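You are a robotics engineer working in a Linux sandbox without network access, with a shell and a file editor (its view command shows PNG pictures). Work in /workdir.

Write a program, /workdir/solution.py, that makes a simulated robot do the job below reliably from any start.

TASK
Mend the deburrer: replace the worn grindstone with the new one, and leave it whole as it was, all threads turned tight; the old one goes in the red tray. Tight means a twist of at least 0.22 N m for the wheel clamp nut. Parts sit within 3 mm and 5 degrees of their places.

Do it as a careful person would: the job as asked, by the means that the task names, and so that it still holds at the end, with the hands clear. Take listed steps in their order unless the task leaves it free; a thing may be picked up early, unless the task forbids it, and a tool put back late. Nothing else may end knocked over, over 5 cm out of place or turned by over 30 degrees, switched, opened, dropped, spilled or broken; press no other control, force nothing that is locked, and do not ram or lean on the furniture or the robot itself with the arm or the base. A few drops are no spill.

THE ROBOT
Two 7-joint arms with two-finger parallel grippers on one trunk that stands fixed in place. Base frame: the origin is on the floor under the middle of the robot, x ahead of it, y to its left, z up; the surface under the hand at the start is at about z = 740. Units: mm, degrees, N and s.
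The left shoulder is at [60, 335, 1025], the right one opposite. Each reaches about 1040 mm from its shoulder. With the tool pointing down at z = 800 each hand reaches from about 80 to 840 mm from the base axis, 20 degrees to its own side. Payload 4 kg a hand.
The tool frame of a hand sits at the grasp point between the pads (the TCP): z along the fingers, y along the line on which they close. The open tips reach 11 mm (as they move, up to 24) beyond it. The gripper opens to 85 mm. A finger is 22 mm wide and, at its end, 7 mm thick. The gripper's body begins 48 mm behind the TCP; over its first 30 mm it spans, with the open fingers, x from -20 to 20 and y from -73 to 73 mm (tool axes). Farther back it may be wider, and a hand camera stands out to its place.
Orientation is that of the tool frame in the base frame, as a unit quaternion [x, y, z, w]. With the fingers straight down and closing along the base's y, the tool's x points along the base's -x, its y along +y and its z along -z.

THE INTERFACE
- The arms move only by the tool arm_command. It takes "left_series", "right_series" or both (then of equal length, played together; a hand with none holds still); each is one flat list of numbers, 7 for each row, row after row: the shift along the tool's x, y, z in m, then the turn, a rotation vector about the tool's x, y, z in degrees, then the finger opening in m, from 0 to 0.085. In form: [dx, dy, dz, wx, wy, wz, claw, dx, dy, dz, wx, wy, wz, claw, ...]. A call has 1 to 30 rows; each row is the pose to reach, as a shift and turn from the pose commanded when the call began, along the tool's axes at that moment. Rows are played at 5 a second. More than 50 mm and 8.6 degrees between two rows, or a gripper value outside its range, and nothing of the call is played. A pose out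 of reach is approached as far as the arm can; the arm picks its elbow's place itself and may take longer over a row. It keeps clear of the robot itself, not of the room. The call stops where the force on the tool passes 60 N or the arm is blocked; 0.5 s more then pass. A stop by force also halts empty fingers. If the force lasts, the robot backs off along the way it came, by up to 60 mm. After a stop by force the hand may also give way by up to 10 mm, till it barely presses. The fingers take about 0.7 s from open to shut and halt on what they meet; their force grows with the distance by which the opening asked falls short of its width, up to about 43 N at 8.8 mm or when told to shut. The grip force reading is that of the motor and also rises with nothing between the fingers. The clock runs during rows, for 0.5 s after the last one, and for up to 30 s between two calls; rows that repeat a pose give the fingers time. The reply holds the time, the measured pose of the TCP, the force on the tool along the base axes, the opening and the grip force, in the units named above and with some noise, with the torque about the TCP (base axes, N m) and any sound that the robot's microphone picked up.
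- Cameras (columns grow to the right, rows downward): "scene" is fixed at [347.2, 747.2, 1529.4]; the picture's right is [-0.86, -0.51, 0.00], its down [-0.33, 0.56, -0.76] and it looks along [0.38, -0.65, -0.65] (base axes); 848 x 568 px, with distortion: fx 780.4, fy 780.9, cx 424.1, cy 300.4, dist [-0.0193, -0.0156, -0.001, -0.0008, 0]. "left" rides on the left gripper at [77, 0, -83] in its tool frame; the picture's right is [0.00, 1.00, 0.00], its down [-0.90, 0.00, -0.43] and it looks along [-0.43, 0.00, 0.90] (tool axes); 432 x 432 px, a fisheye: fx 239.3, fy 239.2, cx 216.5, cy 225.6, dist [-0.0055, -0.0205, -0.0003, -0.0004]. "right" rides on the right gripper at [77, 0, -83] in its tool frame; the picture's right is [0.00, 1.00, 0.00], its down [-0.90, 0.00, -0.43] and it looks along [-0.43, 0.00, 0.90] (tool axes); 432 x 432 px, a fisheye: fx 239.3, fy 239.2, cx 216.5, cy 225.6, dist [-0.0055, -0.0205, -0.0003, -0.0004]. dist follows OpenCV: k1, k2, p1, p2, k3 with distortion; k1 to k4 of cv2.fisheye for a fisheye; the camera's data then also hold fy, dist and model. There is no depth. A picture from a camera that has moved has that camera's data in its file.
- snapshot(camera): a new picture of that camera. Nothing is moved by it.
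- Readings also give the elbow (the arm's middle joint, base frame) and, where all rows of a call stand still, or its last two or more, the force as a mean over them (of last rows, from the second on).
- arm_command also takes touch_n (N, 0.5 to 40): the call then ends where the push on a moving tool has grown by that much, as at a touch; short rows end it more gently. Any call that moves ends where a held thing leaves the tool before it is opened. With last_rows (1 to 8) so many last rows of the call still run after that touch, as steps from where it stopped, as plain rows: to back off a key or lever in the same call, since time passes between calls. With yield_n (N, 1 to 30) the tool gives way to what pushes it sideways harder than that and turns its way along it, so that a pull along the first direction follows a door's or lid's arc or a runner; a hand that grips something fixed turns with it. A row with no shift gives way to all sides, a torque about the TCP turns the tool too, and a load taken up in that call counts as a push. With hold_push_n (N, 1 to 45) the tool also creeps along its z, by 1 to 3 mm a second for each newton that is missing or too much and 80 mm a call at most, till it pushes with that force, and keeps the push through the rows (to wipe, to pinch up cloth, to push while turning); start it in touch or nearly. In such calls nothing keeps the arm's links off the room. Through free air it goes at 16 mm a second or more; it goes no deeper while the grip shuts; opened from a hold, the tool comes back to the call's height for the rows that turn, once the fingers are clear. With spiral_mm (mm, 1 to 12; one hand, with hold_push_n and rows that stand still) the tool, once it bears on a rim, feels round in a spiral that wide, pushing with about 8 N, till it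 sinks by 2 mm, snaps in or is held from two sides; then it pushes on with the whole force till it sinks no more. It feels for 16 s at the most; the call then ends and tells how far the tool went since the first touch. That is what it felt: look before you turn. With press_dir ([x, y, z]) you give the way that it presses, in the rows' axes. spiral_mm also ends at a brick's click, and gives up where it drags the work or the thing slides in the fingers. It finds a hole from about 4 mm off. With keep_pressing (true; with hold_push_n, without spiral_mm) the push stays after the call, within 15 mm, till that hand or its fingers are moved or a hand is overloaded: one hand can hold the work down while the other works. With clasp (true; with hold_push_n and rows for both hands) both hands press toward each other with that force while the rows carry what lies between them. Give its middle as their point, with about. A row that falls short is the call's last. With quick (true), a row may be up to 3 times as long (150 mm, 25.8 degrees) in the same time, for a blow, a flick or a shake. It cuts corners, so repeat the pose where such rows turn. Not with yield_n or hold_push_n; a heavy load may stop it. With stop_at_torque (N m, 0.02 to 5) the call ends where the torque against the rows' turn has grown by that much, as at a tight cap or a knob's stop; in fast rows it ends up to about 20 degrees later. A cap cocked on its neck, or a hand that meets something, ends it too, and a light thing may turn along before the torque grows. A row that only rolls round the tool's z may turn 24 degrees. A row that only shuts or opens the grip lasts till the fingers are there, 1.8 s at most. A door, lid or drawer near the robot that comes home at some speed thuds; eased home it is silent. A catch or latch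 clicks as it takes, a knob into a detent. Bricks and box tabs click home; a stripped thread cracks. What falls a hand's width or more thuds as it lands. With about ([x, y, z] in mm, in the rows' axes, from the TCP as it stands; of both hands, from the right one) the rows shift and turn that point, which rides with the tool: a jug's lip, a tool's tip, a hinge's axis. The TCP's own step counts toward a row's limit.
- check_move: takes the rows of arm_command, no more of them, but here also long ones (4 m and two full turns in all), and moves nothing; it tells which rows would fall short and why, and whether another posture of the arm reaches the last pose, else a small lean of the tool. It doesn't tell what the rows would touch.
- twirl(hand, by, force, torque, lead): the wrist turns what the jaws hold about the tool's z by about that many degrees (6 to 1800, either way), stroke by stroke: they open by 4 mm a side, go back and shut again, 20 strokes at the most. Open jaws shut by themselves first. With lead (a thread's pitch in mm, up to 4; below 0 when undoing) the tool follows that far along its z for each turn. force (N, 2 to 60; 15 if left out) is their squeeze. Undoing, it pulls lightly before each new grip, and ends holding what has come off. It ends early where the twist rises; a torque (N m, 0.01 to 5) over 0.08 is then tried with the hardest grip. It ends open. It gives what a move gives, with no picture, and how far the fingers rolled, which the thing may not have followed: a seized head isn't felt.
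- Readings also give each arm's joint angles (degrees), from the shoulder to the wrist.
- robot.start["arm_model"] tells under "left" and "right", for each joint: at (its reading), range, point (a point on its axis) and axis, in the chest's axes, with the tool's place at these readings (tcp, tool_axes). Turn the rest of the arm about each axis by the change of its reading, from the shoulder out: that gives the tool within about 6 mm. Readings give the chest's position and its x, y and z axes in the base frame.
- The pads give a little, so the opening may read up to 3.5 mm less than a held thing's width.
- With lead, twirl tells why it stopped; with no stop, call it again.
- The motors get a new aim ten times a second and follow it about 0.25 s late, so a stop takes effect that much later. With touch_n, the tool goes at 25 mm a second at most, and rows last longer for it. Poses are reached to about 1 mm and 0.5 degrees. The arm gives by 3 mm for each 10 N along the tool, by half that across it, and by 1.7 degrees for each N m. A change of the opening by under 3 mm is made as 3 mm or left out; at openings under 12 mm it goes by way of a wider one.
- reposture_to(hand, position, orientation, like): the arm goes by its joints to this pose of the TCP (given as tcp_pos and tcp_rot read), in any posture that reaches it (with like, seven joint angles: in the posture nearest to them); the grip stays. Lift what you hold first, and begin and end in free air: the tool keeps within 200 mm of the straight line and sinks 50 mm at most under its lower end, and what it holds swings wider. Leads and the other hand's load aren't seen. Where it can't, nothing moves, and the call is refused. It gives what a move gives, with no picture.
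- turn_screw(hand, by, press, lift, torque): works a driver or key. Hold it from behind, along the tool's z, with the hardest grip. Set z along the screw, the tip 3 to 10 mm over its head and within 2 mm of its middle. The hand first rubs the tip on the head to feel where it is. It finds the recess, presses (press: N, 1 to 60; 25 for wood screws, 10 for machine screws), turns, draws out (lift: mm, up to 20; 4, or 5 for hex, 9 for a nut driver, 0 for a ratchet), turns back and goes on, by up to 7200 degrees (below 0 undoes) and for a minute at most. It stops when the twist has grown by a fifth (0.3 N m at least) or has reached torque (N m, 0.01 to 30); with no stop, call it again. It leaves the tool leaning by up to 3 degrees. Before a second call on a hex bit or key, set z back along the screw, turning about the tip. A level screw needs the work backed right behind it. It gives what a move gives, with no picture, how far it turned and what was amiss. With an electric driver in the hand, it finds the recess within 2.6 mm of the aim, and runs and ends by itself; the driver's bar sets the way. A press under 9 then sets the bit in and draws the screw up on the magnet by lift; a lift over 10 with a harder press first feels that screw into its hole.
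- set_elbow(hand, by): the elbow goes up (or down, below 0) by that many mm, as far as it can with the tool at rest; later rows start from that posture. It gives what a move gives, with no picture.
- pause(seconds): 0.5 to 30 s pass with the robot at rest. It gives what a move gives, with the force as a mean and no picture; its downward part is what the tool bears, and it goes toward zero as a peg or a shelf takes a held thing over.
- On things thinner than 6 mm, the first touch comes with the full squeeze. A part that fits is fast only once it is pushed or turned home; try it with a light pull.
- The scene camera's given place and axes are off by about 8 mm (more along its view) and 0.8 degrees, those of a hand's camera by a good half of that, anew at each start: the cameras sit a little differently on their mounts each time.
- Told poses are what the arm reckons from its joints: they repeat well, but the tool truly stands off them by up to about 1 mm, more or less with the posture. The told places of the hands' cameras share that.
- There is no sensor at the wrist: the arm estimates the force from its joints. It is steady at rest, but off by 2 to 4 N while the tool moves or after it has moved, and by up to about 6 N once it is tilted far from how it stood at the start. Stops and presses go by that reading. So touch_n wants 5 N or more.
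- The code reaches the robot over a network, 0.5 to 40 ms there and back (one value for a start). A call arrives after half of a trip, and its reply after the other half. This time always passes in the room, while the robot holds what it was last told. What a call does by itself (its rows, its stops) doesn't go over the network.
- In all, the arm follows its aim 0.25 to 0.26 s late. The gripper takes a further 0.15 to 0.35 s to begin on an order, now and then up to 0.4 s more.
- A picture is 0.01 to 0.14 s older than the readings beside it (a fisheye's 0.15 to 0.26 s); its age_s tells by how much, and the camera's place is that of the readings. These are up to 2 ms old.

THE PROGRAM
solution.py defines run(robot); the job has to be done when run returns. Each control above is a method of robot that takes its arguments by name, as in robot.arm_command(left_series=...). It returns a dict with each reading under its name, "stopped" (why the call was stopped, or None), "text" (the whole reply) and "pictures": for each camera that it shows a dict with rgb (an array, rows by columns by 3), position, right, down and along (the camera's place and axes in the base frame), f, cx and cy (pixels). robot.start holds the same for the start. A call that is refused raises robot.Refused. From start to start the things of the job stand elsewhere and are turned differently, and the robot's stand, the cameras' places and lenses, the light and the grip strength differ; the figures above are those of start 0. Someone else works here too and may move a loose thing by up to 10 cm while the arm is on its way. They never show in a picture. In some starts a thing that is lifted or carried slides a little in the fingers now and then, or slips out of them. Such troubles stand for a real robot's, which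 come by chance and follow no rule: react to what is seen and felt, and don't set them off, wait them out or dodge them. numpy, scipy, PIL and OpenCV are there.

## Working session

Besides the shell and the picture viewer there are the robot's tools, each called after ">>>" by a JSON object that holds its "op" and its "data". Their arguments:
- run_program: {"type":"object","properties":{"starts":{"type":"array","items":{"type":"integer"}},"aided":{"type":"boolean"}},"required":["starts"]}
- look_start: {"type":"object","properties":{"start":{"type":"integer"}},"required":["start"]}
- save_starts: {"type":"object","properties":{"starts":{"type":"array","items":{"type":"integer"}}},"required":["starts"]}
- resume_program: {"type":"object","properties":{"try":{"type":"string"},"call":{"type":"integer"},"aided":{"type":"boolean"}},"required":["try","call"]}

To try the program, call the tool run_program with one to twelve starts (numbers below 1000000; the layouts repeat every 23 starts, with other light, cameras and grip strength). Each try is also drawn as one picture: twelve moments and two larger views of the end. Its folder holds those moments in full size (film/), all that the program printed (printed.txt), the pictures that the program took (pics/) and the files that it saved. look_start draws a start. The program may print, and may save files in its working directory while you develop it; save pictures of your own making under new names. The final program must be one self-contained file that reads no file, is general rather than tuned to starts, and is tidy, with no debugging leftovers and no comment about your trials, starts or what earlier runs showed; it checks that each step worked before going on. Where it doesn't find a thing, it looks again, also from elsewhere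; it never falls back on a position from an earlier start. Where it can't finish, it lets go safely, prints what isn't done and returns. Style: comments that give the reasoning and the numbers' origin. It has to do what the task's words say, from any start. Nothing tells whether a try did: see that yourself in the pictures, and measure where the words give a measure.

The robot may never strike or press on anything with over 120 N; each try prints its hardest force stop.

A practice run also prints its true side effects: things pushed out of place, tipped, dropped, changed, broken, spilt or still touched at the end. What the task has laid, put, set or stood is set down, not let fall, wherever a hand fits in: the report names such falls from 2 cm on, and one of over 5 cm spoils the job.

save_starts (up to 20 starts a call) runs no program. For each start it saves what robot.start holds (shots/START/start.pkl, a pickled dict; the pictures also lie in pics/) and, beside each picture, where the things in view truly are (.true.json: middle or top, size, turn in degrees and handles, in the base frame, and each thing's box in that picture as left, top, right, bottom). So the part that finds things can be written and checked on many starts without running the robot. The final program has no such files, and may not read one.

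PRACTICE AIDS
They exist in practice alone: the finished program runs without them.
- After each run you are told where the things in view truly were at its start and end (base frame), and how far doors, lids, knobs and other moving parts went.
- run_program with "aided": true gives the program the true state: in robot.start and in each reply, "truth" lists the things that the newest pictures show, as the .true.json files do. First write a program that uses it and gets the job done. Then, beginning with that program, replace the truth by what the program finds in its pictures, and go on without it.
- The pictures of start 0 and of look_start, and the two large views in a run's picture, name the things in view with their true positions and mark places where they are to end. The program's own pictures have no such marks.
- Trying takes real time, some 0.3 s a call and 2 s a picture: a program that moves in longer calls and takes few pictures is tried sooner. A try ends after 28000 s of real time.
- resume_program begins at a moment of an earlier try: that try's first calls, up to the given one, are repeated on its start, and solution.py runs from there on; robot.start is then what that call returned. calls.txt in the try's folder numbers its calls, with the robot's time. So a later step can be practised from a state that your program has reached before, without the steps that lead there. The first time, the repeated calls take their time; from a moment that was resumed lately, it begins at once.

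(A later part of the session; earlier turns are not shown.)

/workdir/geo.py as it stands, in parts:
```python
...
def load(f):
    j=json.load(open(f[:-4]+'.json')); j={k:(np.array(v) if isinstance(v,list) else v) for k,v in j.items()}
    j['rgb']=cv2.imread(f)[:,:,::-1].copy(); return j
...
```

```bash
cd /workdir && cat p2_hand.py
```

```text
# ---------------------------------------------------------------- moving

WRIST = 309.5   # from the TCP to the wrist's middle, by the arm model
REACH = 726.0   # from the shoulder to the wrist: the two links make 735, and nearly straight they follow poorly
OPEN = 85.0
ELBOW_UP = [0, 15, -30, 80, 8, 88, 150]     # joint angles with the hand in front and the elbow over the shoulder


class Slipped(Exception):
    """The part is no longer between the fingers."""


class Stuck(Exception):
    """The job can't go on."""


def hull(opening):
    """Points on the fingers, the gripper's body, the camera and the wrist, in the hand's frame."""
    tip, out = -finger_reach(opening), opening / 2
    fingers = [(x, side * (out + y), z) for x in (-11, 0, 11) for side in (-1, 1)
               for y, z in ((0, tip), (7, tip), (12, tip + 20), (15, tip + 36), (28, tip + 50))]
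    body = list(product((-20, 20), np.linspace(-73, 73, 13), (48, 63, 78)))
    camera = [(x, y, z) for x, z in ((-45, 90), (-62, 76), (-76, 62), (-100, 76)) for y in (-20, 0, 20)]
    wrist = [(*(48 * way), z) for way in heading(np.arange(0, 360, 45)) for z in range(115, 330, 35)]
    return np.array(fingers + body + camera + wrist, float)


class Hand:
    def __init__(self, robot, side):
        self.robot, self.side = robot, side
        self.sign = 1 if side == "left" else -1
        self.shoulder = np.array(robot.start["chest position"]) + [60, 335 * self.sign, 0]
        self.asked = OPEN               # the opening that goes with each move
        self.load = self.hold = None    # the part in the fingers, and its frame in the hand's
        self.take_in(robot.start)
        picture = robot.start["pictures"][side]
        camera = np.eye(4)
        camera[:3] = np.array([picture[key] for key in ("right", "down", "along", "position")]).T
        self.mount, self.tint = inv(matrix(self.pose)) @ camera, bench_tint(picture["rgb"])

    def bearing(self, point):
        return np.degrees(np.arctan2(point[1] - self.shoulder[1], point[0] - self.shoulder[0]))

    def middle_yaw(self, point):
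        """The yaw at which the last joint, good for 175 degrees either way, stands at zero."""
        return self.bearing(point) + 180 * self.sign

    def easy_yaw(self, point):
        """A yaw with the camera on the robot's side, where nothing stands in its way."""
        return self.bearing(point) + 25 * self.sign

    def stretch(self, pose):
        return distance(apply(matrix(pose), np.array([0, 0, WRIST])), self.shoulder)

    def reaches(self, pose, spare=0):
        # The wrist bends by 117 degrees at most, so the hand leans little away from the shoulder.
        # The elbow swings to the side that the hand leans to, and right of the right arm is a wall.
        lean = matrix(pose)[:2, 2]
        return (290 < self.stretch(pose) < REACH - spare
                and abs(pose[5] - self.middle_yaw(pose)) < 168 - max(tilt_of(pose) - 18, 0) / 2
                and lean @ heading(self.bearing(pose)) < 0.35 and (self.side == "left" or lean[1] > -0.32))

    def take_in(self, reply):
        """Updates the hand's pose, and its load's, from a reply; raises Slipped if the load has gone."""
        self.reply = reply
        tool = np.eye(4)
        tool[:3, :3] = Rotation.from_quat(reply[self.side + "_tcp_rot"]).as_matrix()
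        tool[:3, 3] = reply[self.side + "_tcp_pos"]
        roll = reply[self.side + "_joint angles"][6]
        self.pose = pose_of(tool @ FLIP, self.middle_yaw(tool[:3, 3]) - self.sign * roll)
        self.opening = reply[self.side + "_width"]
        if self.load:
            self.load.pose = pose_of(matrix(self.pose) @ self.hold, self.load.pose[5])
            if self.opening < self.load.width - 8 or "left the tool" in (reply["stopped"] or ""):
                self.load = None
                raise Slipped

    def play(self, rows, **options):
        self.take_in(self.robot.arm_command(**{self.side + "_series": [float(v) for v in rows]}, **options))
        return self.reply["stopped"]

    def follow(self, corners, step=30.0, rest=1, **options):
        """Goes through the poses in straight lines, step mm a row; returns why it was stopped, or None.

        Each move begins at the measured pose, so it also takes out what the last one missed by."""
        path = [self.pose]
        for corner in corners:
            way = corner - path[-1]
            count = max(1, np.ceil(np.linalg.norm(way[:3]) / step), np.ceil(np.linalg.norm(way[3:]) / 7.5))
            path += list(np.linspace(path[-1], corner, int(count) + 1)[1:])
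        path += [path[-1]] * rest
        for first in range(0, len(path) - 1, 30):
            origin, rows = inv(matrix(path[first]) @ FLIP), []
            for pose in path[first + 1:first + 31]:
                change = origin @ matrix(pose) @ FLIP
                turn = Rotation.from_matrix(change[:3, :3]).as_rotvec(degrees=True)
                rows += [*change[:3, 3] / 1000, *turn, self.asked / 1000]
            if self.play(rows, **options):
                break
        return self.reply["stopped"]

    def move(self, pose, **options):
        return self.follow([pose], **options)

    def rise(self, by, **options):
        return self.move(raised(self.pose, by), **options)

    def settle(self, pose):
        """A move misses by about 0.5 mm, after a strained grip by more; another takes that out."""
        for _ in range(3):
            self.move(pose, step=10, rest=2)
            if apart(pose, self.pose) < 0.6 and np.abs(pose - self.pose)[3:].max() < 0.5:
                return

    def untwist(self):
        """With the second joint below zero the shoulder is turned half round, and the first soon meets its stop."""
        if self.reply[self.side + "_joint angles"][1] < 0:
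            self.rise(max(1120 - self.pose[2], 0))      # the tool may sink 50 mm on the way
            tool = matrix(self.pose) @ FLIP
            self.take_in(self.robot.reposture_to(hand=self.side, position=tool[:3, 3].tolist(), like=ELBOW_UP,
                                                 orientation=Rotation.from_matrix(tool[:3, :3]).as_quat().tolist()))

    def roll(self, by):
        """Turns the hand about its own axis; such rows may be 24 degrees long."""
        angles = [*np.linspace(0, by, int(abs(by) / 20) + 2)[1:], by, by]
        return self.play([v for angle in angles for v in (0, 0, 0, 0, 0, -angle, self.asked / 1000)])

    def set_fingers(self, opening):
        self.asked = min(opening, OPEN)
        self.follow([], rest=4)

    def let_go(self, opening):
        self.load = None
        self.set_fingers(opening)

    def look(self):
        # A fisheye picture is up to 0.26 s old, and the arm swings a little after a move.
        self.take_in(self.robot.pause(seconds=0.5))
        picture = self.robot.snapshot(camera=self.side)["pictures"][self.side]
        return View(picture, self.pose, self.opening, self.mount, self.tint)
```

```bash
cd /workdir && cat p3_job.py | sed -n 1,330p
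```

```text
# ---------------------------------------------------------------- the room on the bench

BENCH = 740.0
PLATE = BENCH + 70          # the machine's top plate
STONE_SEAT = PLATE + 14     # the flange under the stone
NUT_SEAT = STONE_SEAT + 20
STUD_TOP = PLATE + 50
PIN_TOP = PLATE + 27
TRAY_FLOOR = BENCH + 4
CARRY = BENCH + 38          # a part's foot at this height clears the tray and the other small parts
ASKEW = 13.0                # a part that is tilted by more isn't taken for one that stands

# Bodies as boxes in their own frames: (middle x, middle y, half length, half width, top).
# One that is as long as it is wide is round.
BOXES = {
    "machine": [(2.5, 0, 78, 85, 0), (0, 0, 14, 104, -63), (-63, 0, 11, 30, 18),    # plate, feet, tool rest
                (0, 0, 17, 17, 14), (0, 0, 5, 5, 50), *((0, y, 3, 3, 27) for y in PINS)],
    "hood": [(0, 0, 39, 39, 65), (0, 0, 12, 12, 87), (0, 0, 10, 64, 15)],
    "nut": [(0, 0, 18, 18, 20)],
    "worn stone": [(0, 0, 28, 28, 20)],
    "new stone": [(0, 0, 28, 28, 20)],
    "tray": [(0, 0, 60, 75, 4), (-56, 0, 4, 75, 30), (56, 0, 4, 75, 30), (0, -71, 60, 4, 30), (0, 71, 60, 4, 30)],
}


def surface(part):
    """Points all over a part's ends, closer together than any margin is wide."""
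    return np.vstack([circle(r, z, ANY, int(r * 0.7) + 1, y)[:, :3]
                      for y, radius, *ends in part.drums for z in ends for r in np.arange(radius, 0, -10)])


def shortfall(points, bodies, beside, above):
    """How far the points have to rise to pass the bench and the bodies with these margins."""
    need = BENCH + above - points[:, 2].min()
    for body in bodies:
        pose, boxes = body.pose, BOXES[body.name]
        if tilt_of(pose) > ASKEW:
            size = distance(apply(matrix(pose), surface(body)), body.middle).max()
            pose, boxes = np.r_[body.middle, 0, 0, 0], [(0, 0, size, size, size)]
        local = apply(inv(matrix(pose)), points)
        for x, y, half_x, half_y, top in boxes:
            corner = half_x * (half_x == half_y)
            outside = np.maximum(np.abs(local[:, :2] - [x, y]) - [half_x, half_y] + corner, 0)
            over = np.hypot(*outside.T) < beside + corner
            if over.any():
                need = max(need, top + above - local[over, 2].min())
    return need


def covers(body, points, margin=0):
    """Which points are over or under the body's first box."""
    x, y, half_x, half_y, _ = BOXES[body.name][0]
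    local = apply(inv(matrix(body.pose)), points[..., :3])
    return (np.abs(local[..., 0] - x) < half_x + margin) & (np.abs(local[..., 1] - y) < half_y + margin)


class BenchMap:
    """Where the bench is bare: the smooth surface round the machine, up to the nearest sharp edge."""
    STEP, CELLS = 4.0, 130

    def __init__(self, views, machine, known):
        bare = False
        for view in views:
            self.grid, colours, shown = view.flatten(machine.pose, BENCH, self.CELLS, self.STEP)
            smooth = cv2.GaussianBlur(colours, (0, 0), 0.8)
            # Shadows on the bench change by under 4 % from cell to cell, outlines and print by far more.
            calm = shown & (np.abs(cv2.Laplacian(smooth, cv2.CV_32F)).max(2) < 0.025)
            calm &= np.hypot(*np.gradient(smooth.mean(2))) < 0.05
            calm = cv2.erode(calm.astype(np.uint8), np.ones((3, 3), np.uint8))
            _, regions = cv2.connectedComponents(calm, connectivity=4)
            around = regions[(np.abs(apart(self.grid, machine.pose) - 180) < 50) & (calm > 0)]
            if len(around):
                bare = bare | (regions == np.bincount(around).argmax())
        # The things of the job are reckoned with by their own shapes, wherever they are by then.
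        for body in known:
            bare = bare | covers(body, self.grid, 40)
        # Specks on the bench are no obstacles, and narrow smooth strips off it are no bench.
        bare = cv2.morphologyEx(bare.astype(np.uint8), cv2.MORPH_CLOSE, np.ones((5, 5), np.uint8))
        bare = cv2.morphologyEx(bare, cv2.MORPH_OPEN, np.ones((13, 13), np.uint8))
        self.distance = self.STEP * (cv2.distanceTransform(bare, cv2.DIST_L2, 3)
                                     - cv2.distanceTransform(1 - bare, cv2.DIST_L2, 3))

    def room(self, points):
        """How far the points are from anything unknown; below 0 inside it."""
        cells = np.round((points[:, :2] - self.grid[0, 0, :2]) / self.STEP).astype(int).clip(0, 2 * self.CELLS)
        return self.distance[cells[:, 0], cells[:, 1]]

    def leeway(self, points):
        """The room that points over the bench have: the leaflet leans back by a third of its height."""
        return (self.room(points) + (points[:, 2] - BENCH) / 3).min()


# ---------------------------------------------------------------- the job

PIVOT = 14.0                # the pads touch a part this far beyond the TCP
HOVER = 45.0                # from so high over its grip, the camera sees a part whole beside the fingers
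THREAD = 9.0                # the nut rises so far before it is off its thread: 6 turns of 1.5 mm
STROKE = 270                # the wrist turns the nut by so much with one grip
CLIMB = 1.5 * STROKE / 360
SPINS = np.arange(0, 360, 15)
# The least score of locate that counts as seeing a part from close by; stray edges reach about 0.2.
LEAST_MATCH = {"hood": 0.22, "nut": 0.24, "worn stone": 0.33, "new stone": 0.33}


def grip_frame(part, spin, lean):
    """The hand's frame in the part's: spun about its axis, and leaning back toward the camera's side."""
    # From the side, the 22 mm wide fingers must pass the hood's top or the nut's flange.
    # From below they take the flange.
    pads = 4 if abs(lean) > 125 else part.grip - PIVOT + 3 * (abs(lean) > 40)
    return matrix(pose_at((0, 0), pads, spin)) @ matrix([0, 0, 0, 0, -lean, 0]) @ matrix(pose_at((0, 0), PIVOT))


def leaning(xy, z, yaw, lean):
    return pose_of(matrix(pose_at(xy, z, yaw)) @ matrix([0, 0, 0, 0, -lean, 0]), yaw)


def times_failed(failed, hand, goal):
    return sum(hand is other and abs(goal[5] - yaw) < 25 for other, yaw in failed)


class Job:
    def __init__(self, robot):
        self.hands = [Hand(robot, "right"), Hand(robot, "left")]
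        self.hand = self.hands[1]   # the one at work; the other waits aside
        self.machine, self.tray = make_machine(), make_tray()
        self.hood, self.nut = make_hood(), make_nut()
        self.worn = make_stone("worn stone", OLIVE_ON_GREY, grey)
        self.new = make_stone("new stone", WHITE_ON_PINK, pink)
        self.bench = None

    def bodies(self, but=None):
        every = (self.machine, self.tray, self.hood, self.nut, self.worn, self.new)
        return [body for body in every if body.pose is not None and body is not but]

    def on_spindle(self, z):
        return pose_at(self.machine.pose, z, self.machine.pose[5])

    def mounted(self, pose):
        return apart(pose, self.machine.pose) < 4

    def seats(self, part):
        """The heights at which the part can sit on the spindle."""
        if part is self.nut:
            return np.arange(NUT_SEAT, NUT_SEAT + THREAD + 1, 1.5)
        return [PLATE if part is self.hood else STONE_SEAT]

    def floor_under(self, points):
        return np.where(covers(self.tray, points), TRAY_FLOOR, np.where(covers(self.machine, points), PLATE, BENCH))

    def stands(self, part):
        """Whether it is upright on the spindle, the bench, the plate or the tray's floor."""
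        levels = self.seats(part) if self.mounted(part.pose) else [self.floor_under(part.pose)]
        return tilt_of(part.pose) < ASKEW and np.abs(np.array(levels) - part.pose[2]).min() < 4

    # ------------------------------------------------------------ getting about

    def travel(self, goal, margin=14):
        """Takes the hand to the pose over whatever stands between.

        A part is carried no higher than it has to go, so that it can't fall far.
        Empty fingers stay above the hood's 87 mm, wherever that may stand."""
        hand, part = self.hand, self.hand.load
        points, lowest = hull(max(hand.asked, hand.opening)), CARRY
        if part:
            points = np.vstack([points, apply(hand.hold, surface(part))])
        else:
            lowest, margin = BENCH + 125, 25
        length = apart(hand.pose, goal)
        count = int(max(length / 12, np.linalg.norm((goal - hand.pose)[3:]) / 7, 1)) + 1
        path, along = np.linspace(hand.pose, goal, count), np.linspace(0, length, count)
        for _ in range(4):
            floors = []
            for pose in path:
                placed = apply(matrix(pose), points)
                need = max(lowest - placed[:, 2].min(), shortfall(placed, self.bodies(part), margin + 4, margin))
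                floors.append(pose[2] + (need if part else max(need, 0)))
            path[:, 2] = (np.array(floors) - np.abs(along - along[:, None])).max(1)    # ramps of 45 degrees
            # Where the raised way is out of reach, it is bent toward the shoulder.
            beyond = np.array([hand.stretch(pose) - REACH for pose in path]).clip(0)
            if beyond.max() < 4:
                break
            path[:, :2] -= 1.2 * beyond[:, None] * heading(hand.bearing(path.T))
        bends = np.r_[True, np.linalg.norm(np.diff(path[:, :3], 2, axis=0), axis=1) > 1, True]
        stopped = hand.follow([*path[bends], goal], step=22 if part else 35)
        if stopped or distance(goal, hand.pose) > 25:
            raise Stuck(f"the {hand.side} hand doesn't get to {goal[:3].round()}: {stopped or 'the arm falls short'}")

    def waiting_pose(self, hand):
        """A wall lamp hangs beside the right upper arm, so that arm waits stretched out, with its elbow low."""
        if hand.side == "left":
            spot, z = hand.shoulder[:2] + [410, 85], BENCH + 320
        else:
            spot, z = np.array([hand.shoulder[0] + 630, self.machine.pose[1] - 300]), BENCH + 240
        return pose_at(spot, z, hand.easy_yaw(spot))

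    def gets_to(self, hand, pose, spare=0):
        """Whether the hand reaches the pose, clear of the one that waits: their cameras stand out by 100 mm each."""
        other = self.hands[1 - self.hands.index(hand)]
        return hand.reaches(pose, spare) and apart(pose, self.waiting_pose(other)) > 200

    def withdraw(self):
        """Puts the working hand aside, so that the other has the bench to itself."""
        self.hand.asked = OPEN
        self.travel(self.waiting_pose(self.hand))

    def use(self, hand):
        if hand is not self.hand:
            self.withdraw()
            self.hand = hand

    def view_from(self, xy, z, yaw=None, lean=0.0, tip=0):
        """Looks from about there. An arm that is too short tips its hand out, by tip at most, then stays nearer."""
        hand = self.hand
        pose = leaning(xy, z, hand.easy_yaw(xy) if yaw is None else yaw, lean)
        bearing = hand.bearing(xy)
        for _ in range(90):
            points = apply(matrix(pose), hull(OPEN))
            by_leaflet = self.bench and pose[2] < BENCH + 290 and self.bench.leeway(points) < 10
            if by_leaflet or shortfall(points, self.bodies(), 12, 10) > 0:
                pose[2] += 10
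            elif self.gets_to(hand, pose):
                break
            elif apart(pose, hand.shoulder) < 400:
                pose[:2] += 5 * heading(bearing)
            elif tilt_of(pose) < tip:
                pose[3:5] += 2 * heading(bearing - 90)
            else:
                pose[:2] -= 5 * heading(bearing)
        hand.asked = OPEN
        self.travel(pose)
        return hand.look()

    # ------------------------------------------------------------ getting to know the bench

    def overviews(self):
        """Pictures of the whole bench, the middle first, from above the leaflet's 265 mm."""
        hand = self.hand
        for inward, turn in ((28, 25), (48, 25), (15, 25), (15, 205), (48, 205)):
            spot = hand.shoulder[:2] + 600 * heading(-hand.sign * inward)
            yield self.view_from(spot, BENCH + 290, hand.bearing(spot) + hand.sign * turn)

    def find_machine(self):
        """The hood's round top gives the machine's place, even to a camera that sits some millimetres off."""
        top = make_hood(eyes=())
        for view in self.overviews():
            if recognise(view, top, pose_at(view.hand[:2, 3], PLATE), 330, height_slack=8):
                top.pose[2] = PLATE
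                if recognise(self.view_from(top.pose, BENCH + 280), top, top.pose, 40, height_slack=8):
                    self.machine.pose = pose_at(top.pose, PLATE)
                    return view
        raise Stuck("the deburrer is nowhere to be seen")

    def calibrate(self):
        """Finds how the hand's camera truly sits, from the machine seen with the hand turned and leaning.

        Turning tells an offset of the camera from one of the machine; heights and leans tell its angles."""
        hand, machine = self.hand, self.machine
        bearing, views = hand.bearing(machine.pose), []
        for aside, z, turn, lean in ((-45, 165, 25, 0), (0, 130, 110, 0), (0, 130, 195, 0),
                                     (45, 150, 50, 0), (0, 125, 25, 20), (0, 112, 25, 0)):
            spot = machine.pose[:2] + aside * heading(bearing + 90)
            views.append(self.view_from(spot, PLATE + z, bearing + hand.sign * turn, lean))
        share = match_machine(views, machine, self.hood)
        print(f". calibrated {hand.side} {share:.2f} {self.machine.pose.round(2)} {pose_of(inv(hand.mount) @ views[0].mount).round(2)}")
        if share < 0.55:
            raise Stuck(f"the deburrer doesn't look as it should to the {hand.side} camera")
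        hand.mount = views[0].mount
        return views

    def survey(self):
        views = []
        for hand in self.hands:
            hand.untwist()
        for hand in self.hands:
            self.use(hand)
            overview = self.find_machine() if self.machine.pose is None else next(self.overviews())
            views += [overview] + self.calibrate()
            overview.mount = hand.mount
        self.worn.pose, self.nut.pose = self.on_spindle(STONE_SEAT), self.on_spindle(NUT_SEAT)
        if not any(self.spot_tray(view) for view in views):
            self.find_tray()
        if not self.spot_new_stone(views):
            self.search(self.new)
        self.bench = BenchMap(views, self.machine, (self.machine, self.tray, self.new))
        print(". survey", self.tray.pose.round(1), self.new.pose.round(1))

    # ------------------------------------------------------------ finding things

    def spot_new_stone(self, views):
        """Two pictures have to agree on it, since in bright light any white patch passes for pink."""
        for view in views:
            if recognise(view, self.new, pose_at(view.hand[:2, 3] + [60, 0], BENCH), 380):
                if any(recognise(other, self.new, self.new.pose, 10) for other in views if other is not view):
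                    return True
        return False

    def spot_tray(self, view):
        guesses = [(pose_at(xy, BENCH, yaw), 40) for xy, yaw in red_patches(view, BENCH + 29)]
        if self.tray.pose is not None:
            guesses.insert(0, (self.tray.pose, 120))
        return any(recognise_tray(view, self.tray, guess, span, self.bodies(self.tray)) for guess, span in guesses)

    def find_tray(self):
        for hand in self.hands:
            self.use(hand)
            if any(self.spot_tray(view) for view in self.overviews()):
                return
        raise Stuck("the red tray is nowhere to be seen")

    def views_round(self, point, z):
        """Three pictures of a place, the camera on another side of it each time."""
        hand = self.hand
        return [self.view_from(point, z, hand.bearing(point) + hand.sign * turn, tip=30) for turn in (25, 115, 205)]

    def searches(self, part):
        """Sets of pictures, each with the square that it covers: round the part's last place, then all the bench."""
        if part.pose is not None:
            last = pose_at(part.middle, BENCH + 30)
            yield self.views_round(last, PLATE + 160), last, 330
        for hand in sorted(self.hands, key=lambda hand: hand is not self.hand):
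            self.use(hand)
            yield list(self.overviews()), pose_at(self.machine.pose, BENCH + 30), 450

    def search(self, part):
        """Finds a part that has gone astray, however it lies. Each likely place gets a look from close by."""
        if part.pose is not None and apart(part.pose, self.machine.pose) < 60:
            view = self.view_from(self.machine.pose, PLATE + 140)
            if self.height_on_spindle(view, part) or self.beside_pins(view, part):
```

```bash
cd /workdir; cat > t26.py <<'E'
import pickle,glob,re
rows=[]
for f in glob.glob('shots/*/start.pkl'):
    s=pickle.load(open(f,'rb')); n=int(f.split('/')[1])
    rows.append((n%23,n,s))
rows.sort(key=lambda r:r[:2])
for l,n,s in rows:
    if n<300 or s['right_joint angles'][1]<5 or s['left_joint angles'][1]<5:
        if s['right_joint angles'][1]<8 or s['left_joint angles'][1]<8:
            print(l,n,'R',s['right_tcp_pos'],s['right_joint angles'],s['right_elbow'],'L',s['left_tcp_pos'],s['left_joint angles'],s['left_elbow'])
print(len(rows))
E
python3 t26.py
```

```text
2 255 R [380.5, -259.4, 1125.4] [122.0, -29.0, 73.3, 91.6, 27.9, 96.5, 132.5] [172.9, -493.2, 1396.1] L [451.1, 89.0, 1123.4] [20.0, 21.4, -18.6, 66.8, 6.7, 92.8, 142.9] [204.8, 283.1, 1416.9]
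2 324 R [376.2, -265.0, 1121.6] [118.8, -27.7, 72.9, 93.0, 26.5, 95.0, 134.6] [160.2, -492.1, 1399.8] L [456.5, 52.9, 1150.3] [31.0, 24.6, -6.8, 56.1, 2.8, 99.4, 143.2] [212.2, 245.1, 1408.0]
3 3 R [428.2, -167.7, 1131.9] [-1.8, 15.0, -34.9, 76.1, 8.5, 91.5, 148.0] [165.0, -340.0, 1431.8] L [395.5, 233.8, 1111.9] [-2.8, 5.8, -20.8, 88.7, 2.1, 86.0, 162.0] [100.0, 337.8, 1443.9]
3 233 R [441.4, -128.8, 1116.2] [6.3, 19.0, -31.9, 73.6, 9.9, 90.2, 143.3] [192.9, -322.1, 1424.0] L [400.2, 226.4, 1100.0] [-2.3, 6.9, -21.8, 89.7, 2.6, 83.8, 160.4] [108.1, 338.1, 1443.1]
7 306 R [495.8, -221.9, 1044.0] [-20.9, 29.5, -57.0, 81.4, 24.6, 82.1, 144.3] [245.9, -410.2, 1394.0] L [480.6, 253.9, 1055.3] [140.4, -37.3, 94.8, 86.9, 37.2, 89.4, 135.3] [260.9, 480.1, 1363.0]
8 238 R [386.0, -250.3, 1111.3] [126.3, -31.7, 74.1, 92.9, 30.5, 95.7, 128.6] [195.0, -498.0, 1386.1] L [363.0, 98.4, 1143.5] [33.3, 9.4, -4.8, 78.3, 0.8, 92.3, 142.0] [120.0, 297.0, 1439.9]
10 10 R [442.0, -127.0, 1082.6] [5.7, 19.5, -32.2, 79.2, 10.3, 84.1, 142.6] [197.1, -323.0, 1422.9] L [404.9, 217.8, 1125.8] [-2.6, 7.8, -24.0, 84.1, 3.2, 88.7, 158.7] [114.1, 338.0, 1442.1]
11 241 R [356.4, -121.1, 1150.0] [32.3, 6.7, -3.2, 80.2, 0.4, 93.1, 144.6] [103.8, -308.0, 1443.2] L [408.4, 211.3, 1120.3] [-30.1, 16.1, -64.9, 83.5, 14.4, 89.4, 145.9] [151.2, 393.0, 1430.9]
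12 288 R [436.4, -323.7, 1048.8] [122.1, -36.0, 85.3, 96.6, 35.9, 87.3, 140.2] [198.0, -528.9, 1368.9] L [450.2, 92.4, 1067.5] [15.2, 22.2, -24.3, 76.9, 9.0, 82.8, 141.0] [212.1, 295.1, 1415.1]
12 311 R [438.7, -320.1, 1095.5] [123.9, -36.2, 81.0, 89.1, 36.2, 96.1, 139.5] [205.0, -526.0, 1368.1] L [438.9, 136.6, 1135.4] [7.7, 17.5, -28.2, 71.3, 8.2, 93.1, 145.7] [184.1, 319.0, 1427.0]
15 268 R [429.6, -163.7, 1129.2] [-0.5, 15.3, -33.9, 76.1, 8.5, 91.1, 147.7] [166.9, -336.8, 1431.9] L [398.2, 230.2, 1106.0] [-0.4, 6.2, -18.8, 89.2, 2.0, 84.9, 161.5] [104.0, 336.2, 1442.9]
120
```

```bash
cd /workdir
cat > t27.py <<'E'
import pickle,glob,json,numpy as np
rows=[]
for f in glob.glob('shots/*/start.pkl'):
    s=pickle.load(open(f,'rb')); n=int(f.split('/')[1])
    t=None
    for g in glob.glob(f'shots/{n}/pics/*true.json')+glob.glob(f'shots/{n}/*true.json'):
        d=json.load(open(g))
        th=d if isinstance(d,list) else d.get('things',d)
        for o in th:
            if 'hood' in str(o.get('name','')) : t=o
    m=t.get('middle') if t else None
    rows.append((n,s,m))
out=[]
for n,s,m in rows:
    if m is None: print(n,'no hood'); continue
    e=np.array(s['right_elbow']); sh=np.array(s['chest position'])+[60,-335,0]
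    # distance from the upper arm's axis to the lamp's drum
    P=sh+(e-sh)*np.linspace(0,1,40)[:,None]
    r=np.hypot(P[:,0]-(m[0]-550),P[:,2]-1270)-87.5; dy=P[:,1]-(m[1]-480)
    d=np.hypot(r.clip(0),dy.clip(0)).min()
    out.append((d,n,n%23,m[:2],e,s['right_joint angles'][:3],s['right_tcp_pos'],s['chest position']))
out.sort(key=lambda r:r[0])
for o in out[:22]: print(round(o[0]),*o[1:])
s=rows[0][1]
for j in s['arm_model']['right']['joints'] if 'joints' in s['arm_model']['right'] else [s['arm_model']['right']]: print(j)
E
python3 t27.py; cat dev_tail.py; cat build.sh
```

```text
3 no hood
256 no hood
248 no hood
308 no hood
245 no hood
341 no hood
239 no hood
331 no hood
277 no hood
318 no hood
261 no hood
243 no hood
230 no hood
233 no hood
255 no hood
8 no hood
231 no hood
5 no hood
17 no hood
265 no hood
264 no hood
278 no hood
283 no hood
271 no hood
317 no hood
286 no hood
272 no hood
253 no hood
330 no hood
284 no hood
9 no hood
338 no hood
300 no hood
2 no hood
282 no hood
301 no hood
290 no hood
313 no hood
306 no hood
11 no hood
323 no hood
13 no hood
6 no hood
14 no hood
336 no hood
237 no hood
19 no hood
292 no hood
335 no hood
270 no hood
262 no hood
327 no hood
316 no hood
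249 no hood
291 no hood
235 no hood
315 no hood
268 no hood
299 no hood
324 no hood
305 no hood
293 no hood
334 no hood
288 no hood
234 no hood
333 no hood
244 no hood
263 no hood
276 no hood
303 no hood
267 no hood
340 no hood
238 no hood
302 no hood
314 no hood
257 no hood
326 no hood
329 no hood
242 no hood
294 no hood
236 no hood
325 no hood
310 no hood
281 no hood
7 no hood
0 no hood
328 no hood
307 no hood
311 no hood
254 no hood
279 no hood
287 no hood
285 no hood
295 no hood
280 no hood
10 no hood
337 no hood
18 no hood
332 no hood
304 no hood
15 no hood
322 no hood
259 no hood
246 no hood
232 no hood
12 no hood
16 no hood
269 no hood
289 no hood
4 no hood
258 no hood
266 no hood
309 no hood
339 no hood
260 no hood
1 no hood
312 no hood
240 no hood
247 no hood
241 no hood
{'at': [-1.76, 14.97, -34.86, 76.11, 8.48, 91.46, 147.99], 'range': [[-175.0, 175.0], [-126.0, 126.0], [-175.0, 175.0], [2.0, 145.0], [-175.0, 175.0], [-117.0, 117.0], [-175.0, 175.0]], 'point': [[60.0, -330.0, -128.4], [59.8, -335.4, 0.0], [114.0, -343.4, 203.2], [164.9, -339.7, 407.4], [338.4, -224.1, 413.8], [428.1, -168.0, 416.6], [428.1, -167.7, 249.1]], 'axis': [[0.0, 0.0, 1.0], [0.0307, 0.9995, 0.0], [-0.2582, 0.0079, -0.9661], [-0.5267, 0.8371, 0.1477], [-0.8482, -0.529, -0.0262], [-0.5292, 0.8485, 0.0002], [-0.0005, -0.0005, 1.0]], 'slides': [False, False, False, False, False, False, False], 'tcp': [428.2, -167.6, 107.1], 'tool_axes': [[-1.0, 0.001, -0.0005], [0.001, 1.0, 0.0005], [0.0005, 0.0005, -1.0]]}


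# ---- development wrapper: logs every call
import pickle as _pickle
class _Proxy:
    def __init__(s, robot):
        s._r = robot; s.start = robot.start; s.Refused = robot.Refused; s.log = []; s.n = 0; s.lines = []
    def __getattr__(s, name):
        f = getattr(s._r, name)
        def g(**kw):
            rep = f(**kw); s.n += 1
            side = kw.get('hand') or kw.get('camera') or ('left' if 'left_series' in kw else 'right' if 'right_series' in kw else None)
            s.log.append((s.n, name, kw, {k: v for k, v in rep.items() if k not in ('text',)}))
            tr = ' '.join(f"{t['name'][:12]}{[round(x) for x in t['centre']]}y{t['yaw']:.0f}t{t['tilt']}" for t in rep.get('truth', []) if 'centre' in t and 'leaflet' not in t['name'])
            if side in ('left', 'right') and name != 'check_move' and side + '_tcp_pos' in rep:
                T = np.eye(4); T[:3, :3] = Rotation.from_quat(rep[side + '_tcp_rot']).as_matrix(); e = pose_of(T @ FLIP)[3:]
                opt = {k: v for k, v in kw.items() if 'series' not in k and k not in ('hand', 'camera')}
                extra = [l for l in rep['text'].split('\n') if not l.startswith(('left_', 'right_', 'chest', 'clock', 'right joints', 'left joints', 'taken'))]
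                s.lines.append(f"{s.n} {rep['clock']} {name[:5]} {side[0]} {rep[side+'_tcp_pos']} {np.round(e,1).tolist()} F{rep[side+'_force']} w{rep[side+'_width']} e{[round(x) for x in rep[side+'_elbow']]} j7={rep[side+'_joint angles'][6]} {opt or ''} {extra or ''} | {tr}")
            elif name == 'snapshot':
                s.lines.append(f"{s.n} snap {side} | " + tr)
            return rep
        return g
_run = run
def run(robot):
    p = _Proxy(robot)
    import builtins
    np.set_printoptions(suppress=True, linewidth=200)
    def _print(*a):
        s = ' '.join(map(str, a)); p.lines.append('>> ' + s); builtins.print(p.n, s) if not s.startswith('.') else None
    globals()['print'] = _print
    try:
        _run(p)
    finally:
        open('log.txt', 'w').write('\n'.join(p.lines) + '\n')
        _pickle.dump((p.start, p.log), open('log.pkl', 'wb'))
#!/bin/bash
cd /workdir; cat p1_vision.py p1b_tumbled.py p2_hand.py p3_job.py > lib.py
if [ "$1" = dev ]; then cat lib.py dev_tail.py > solution.py; else grep -v 'print(f\?"\. ' lib.py > solution.py; fi
python3 -c "import ast;ast.parse(open('solution.py').read())"; wc -l solution.py
```

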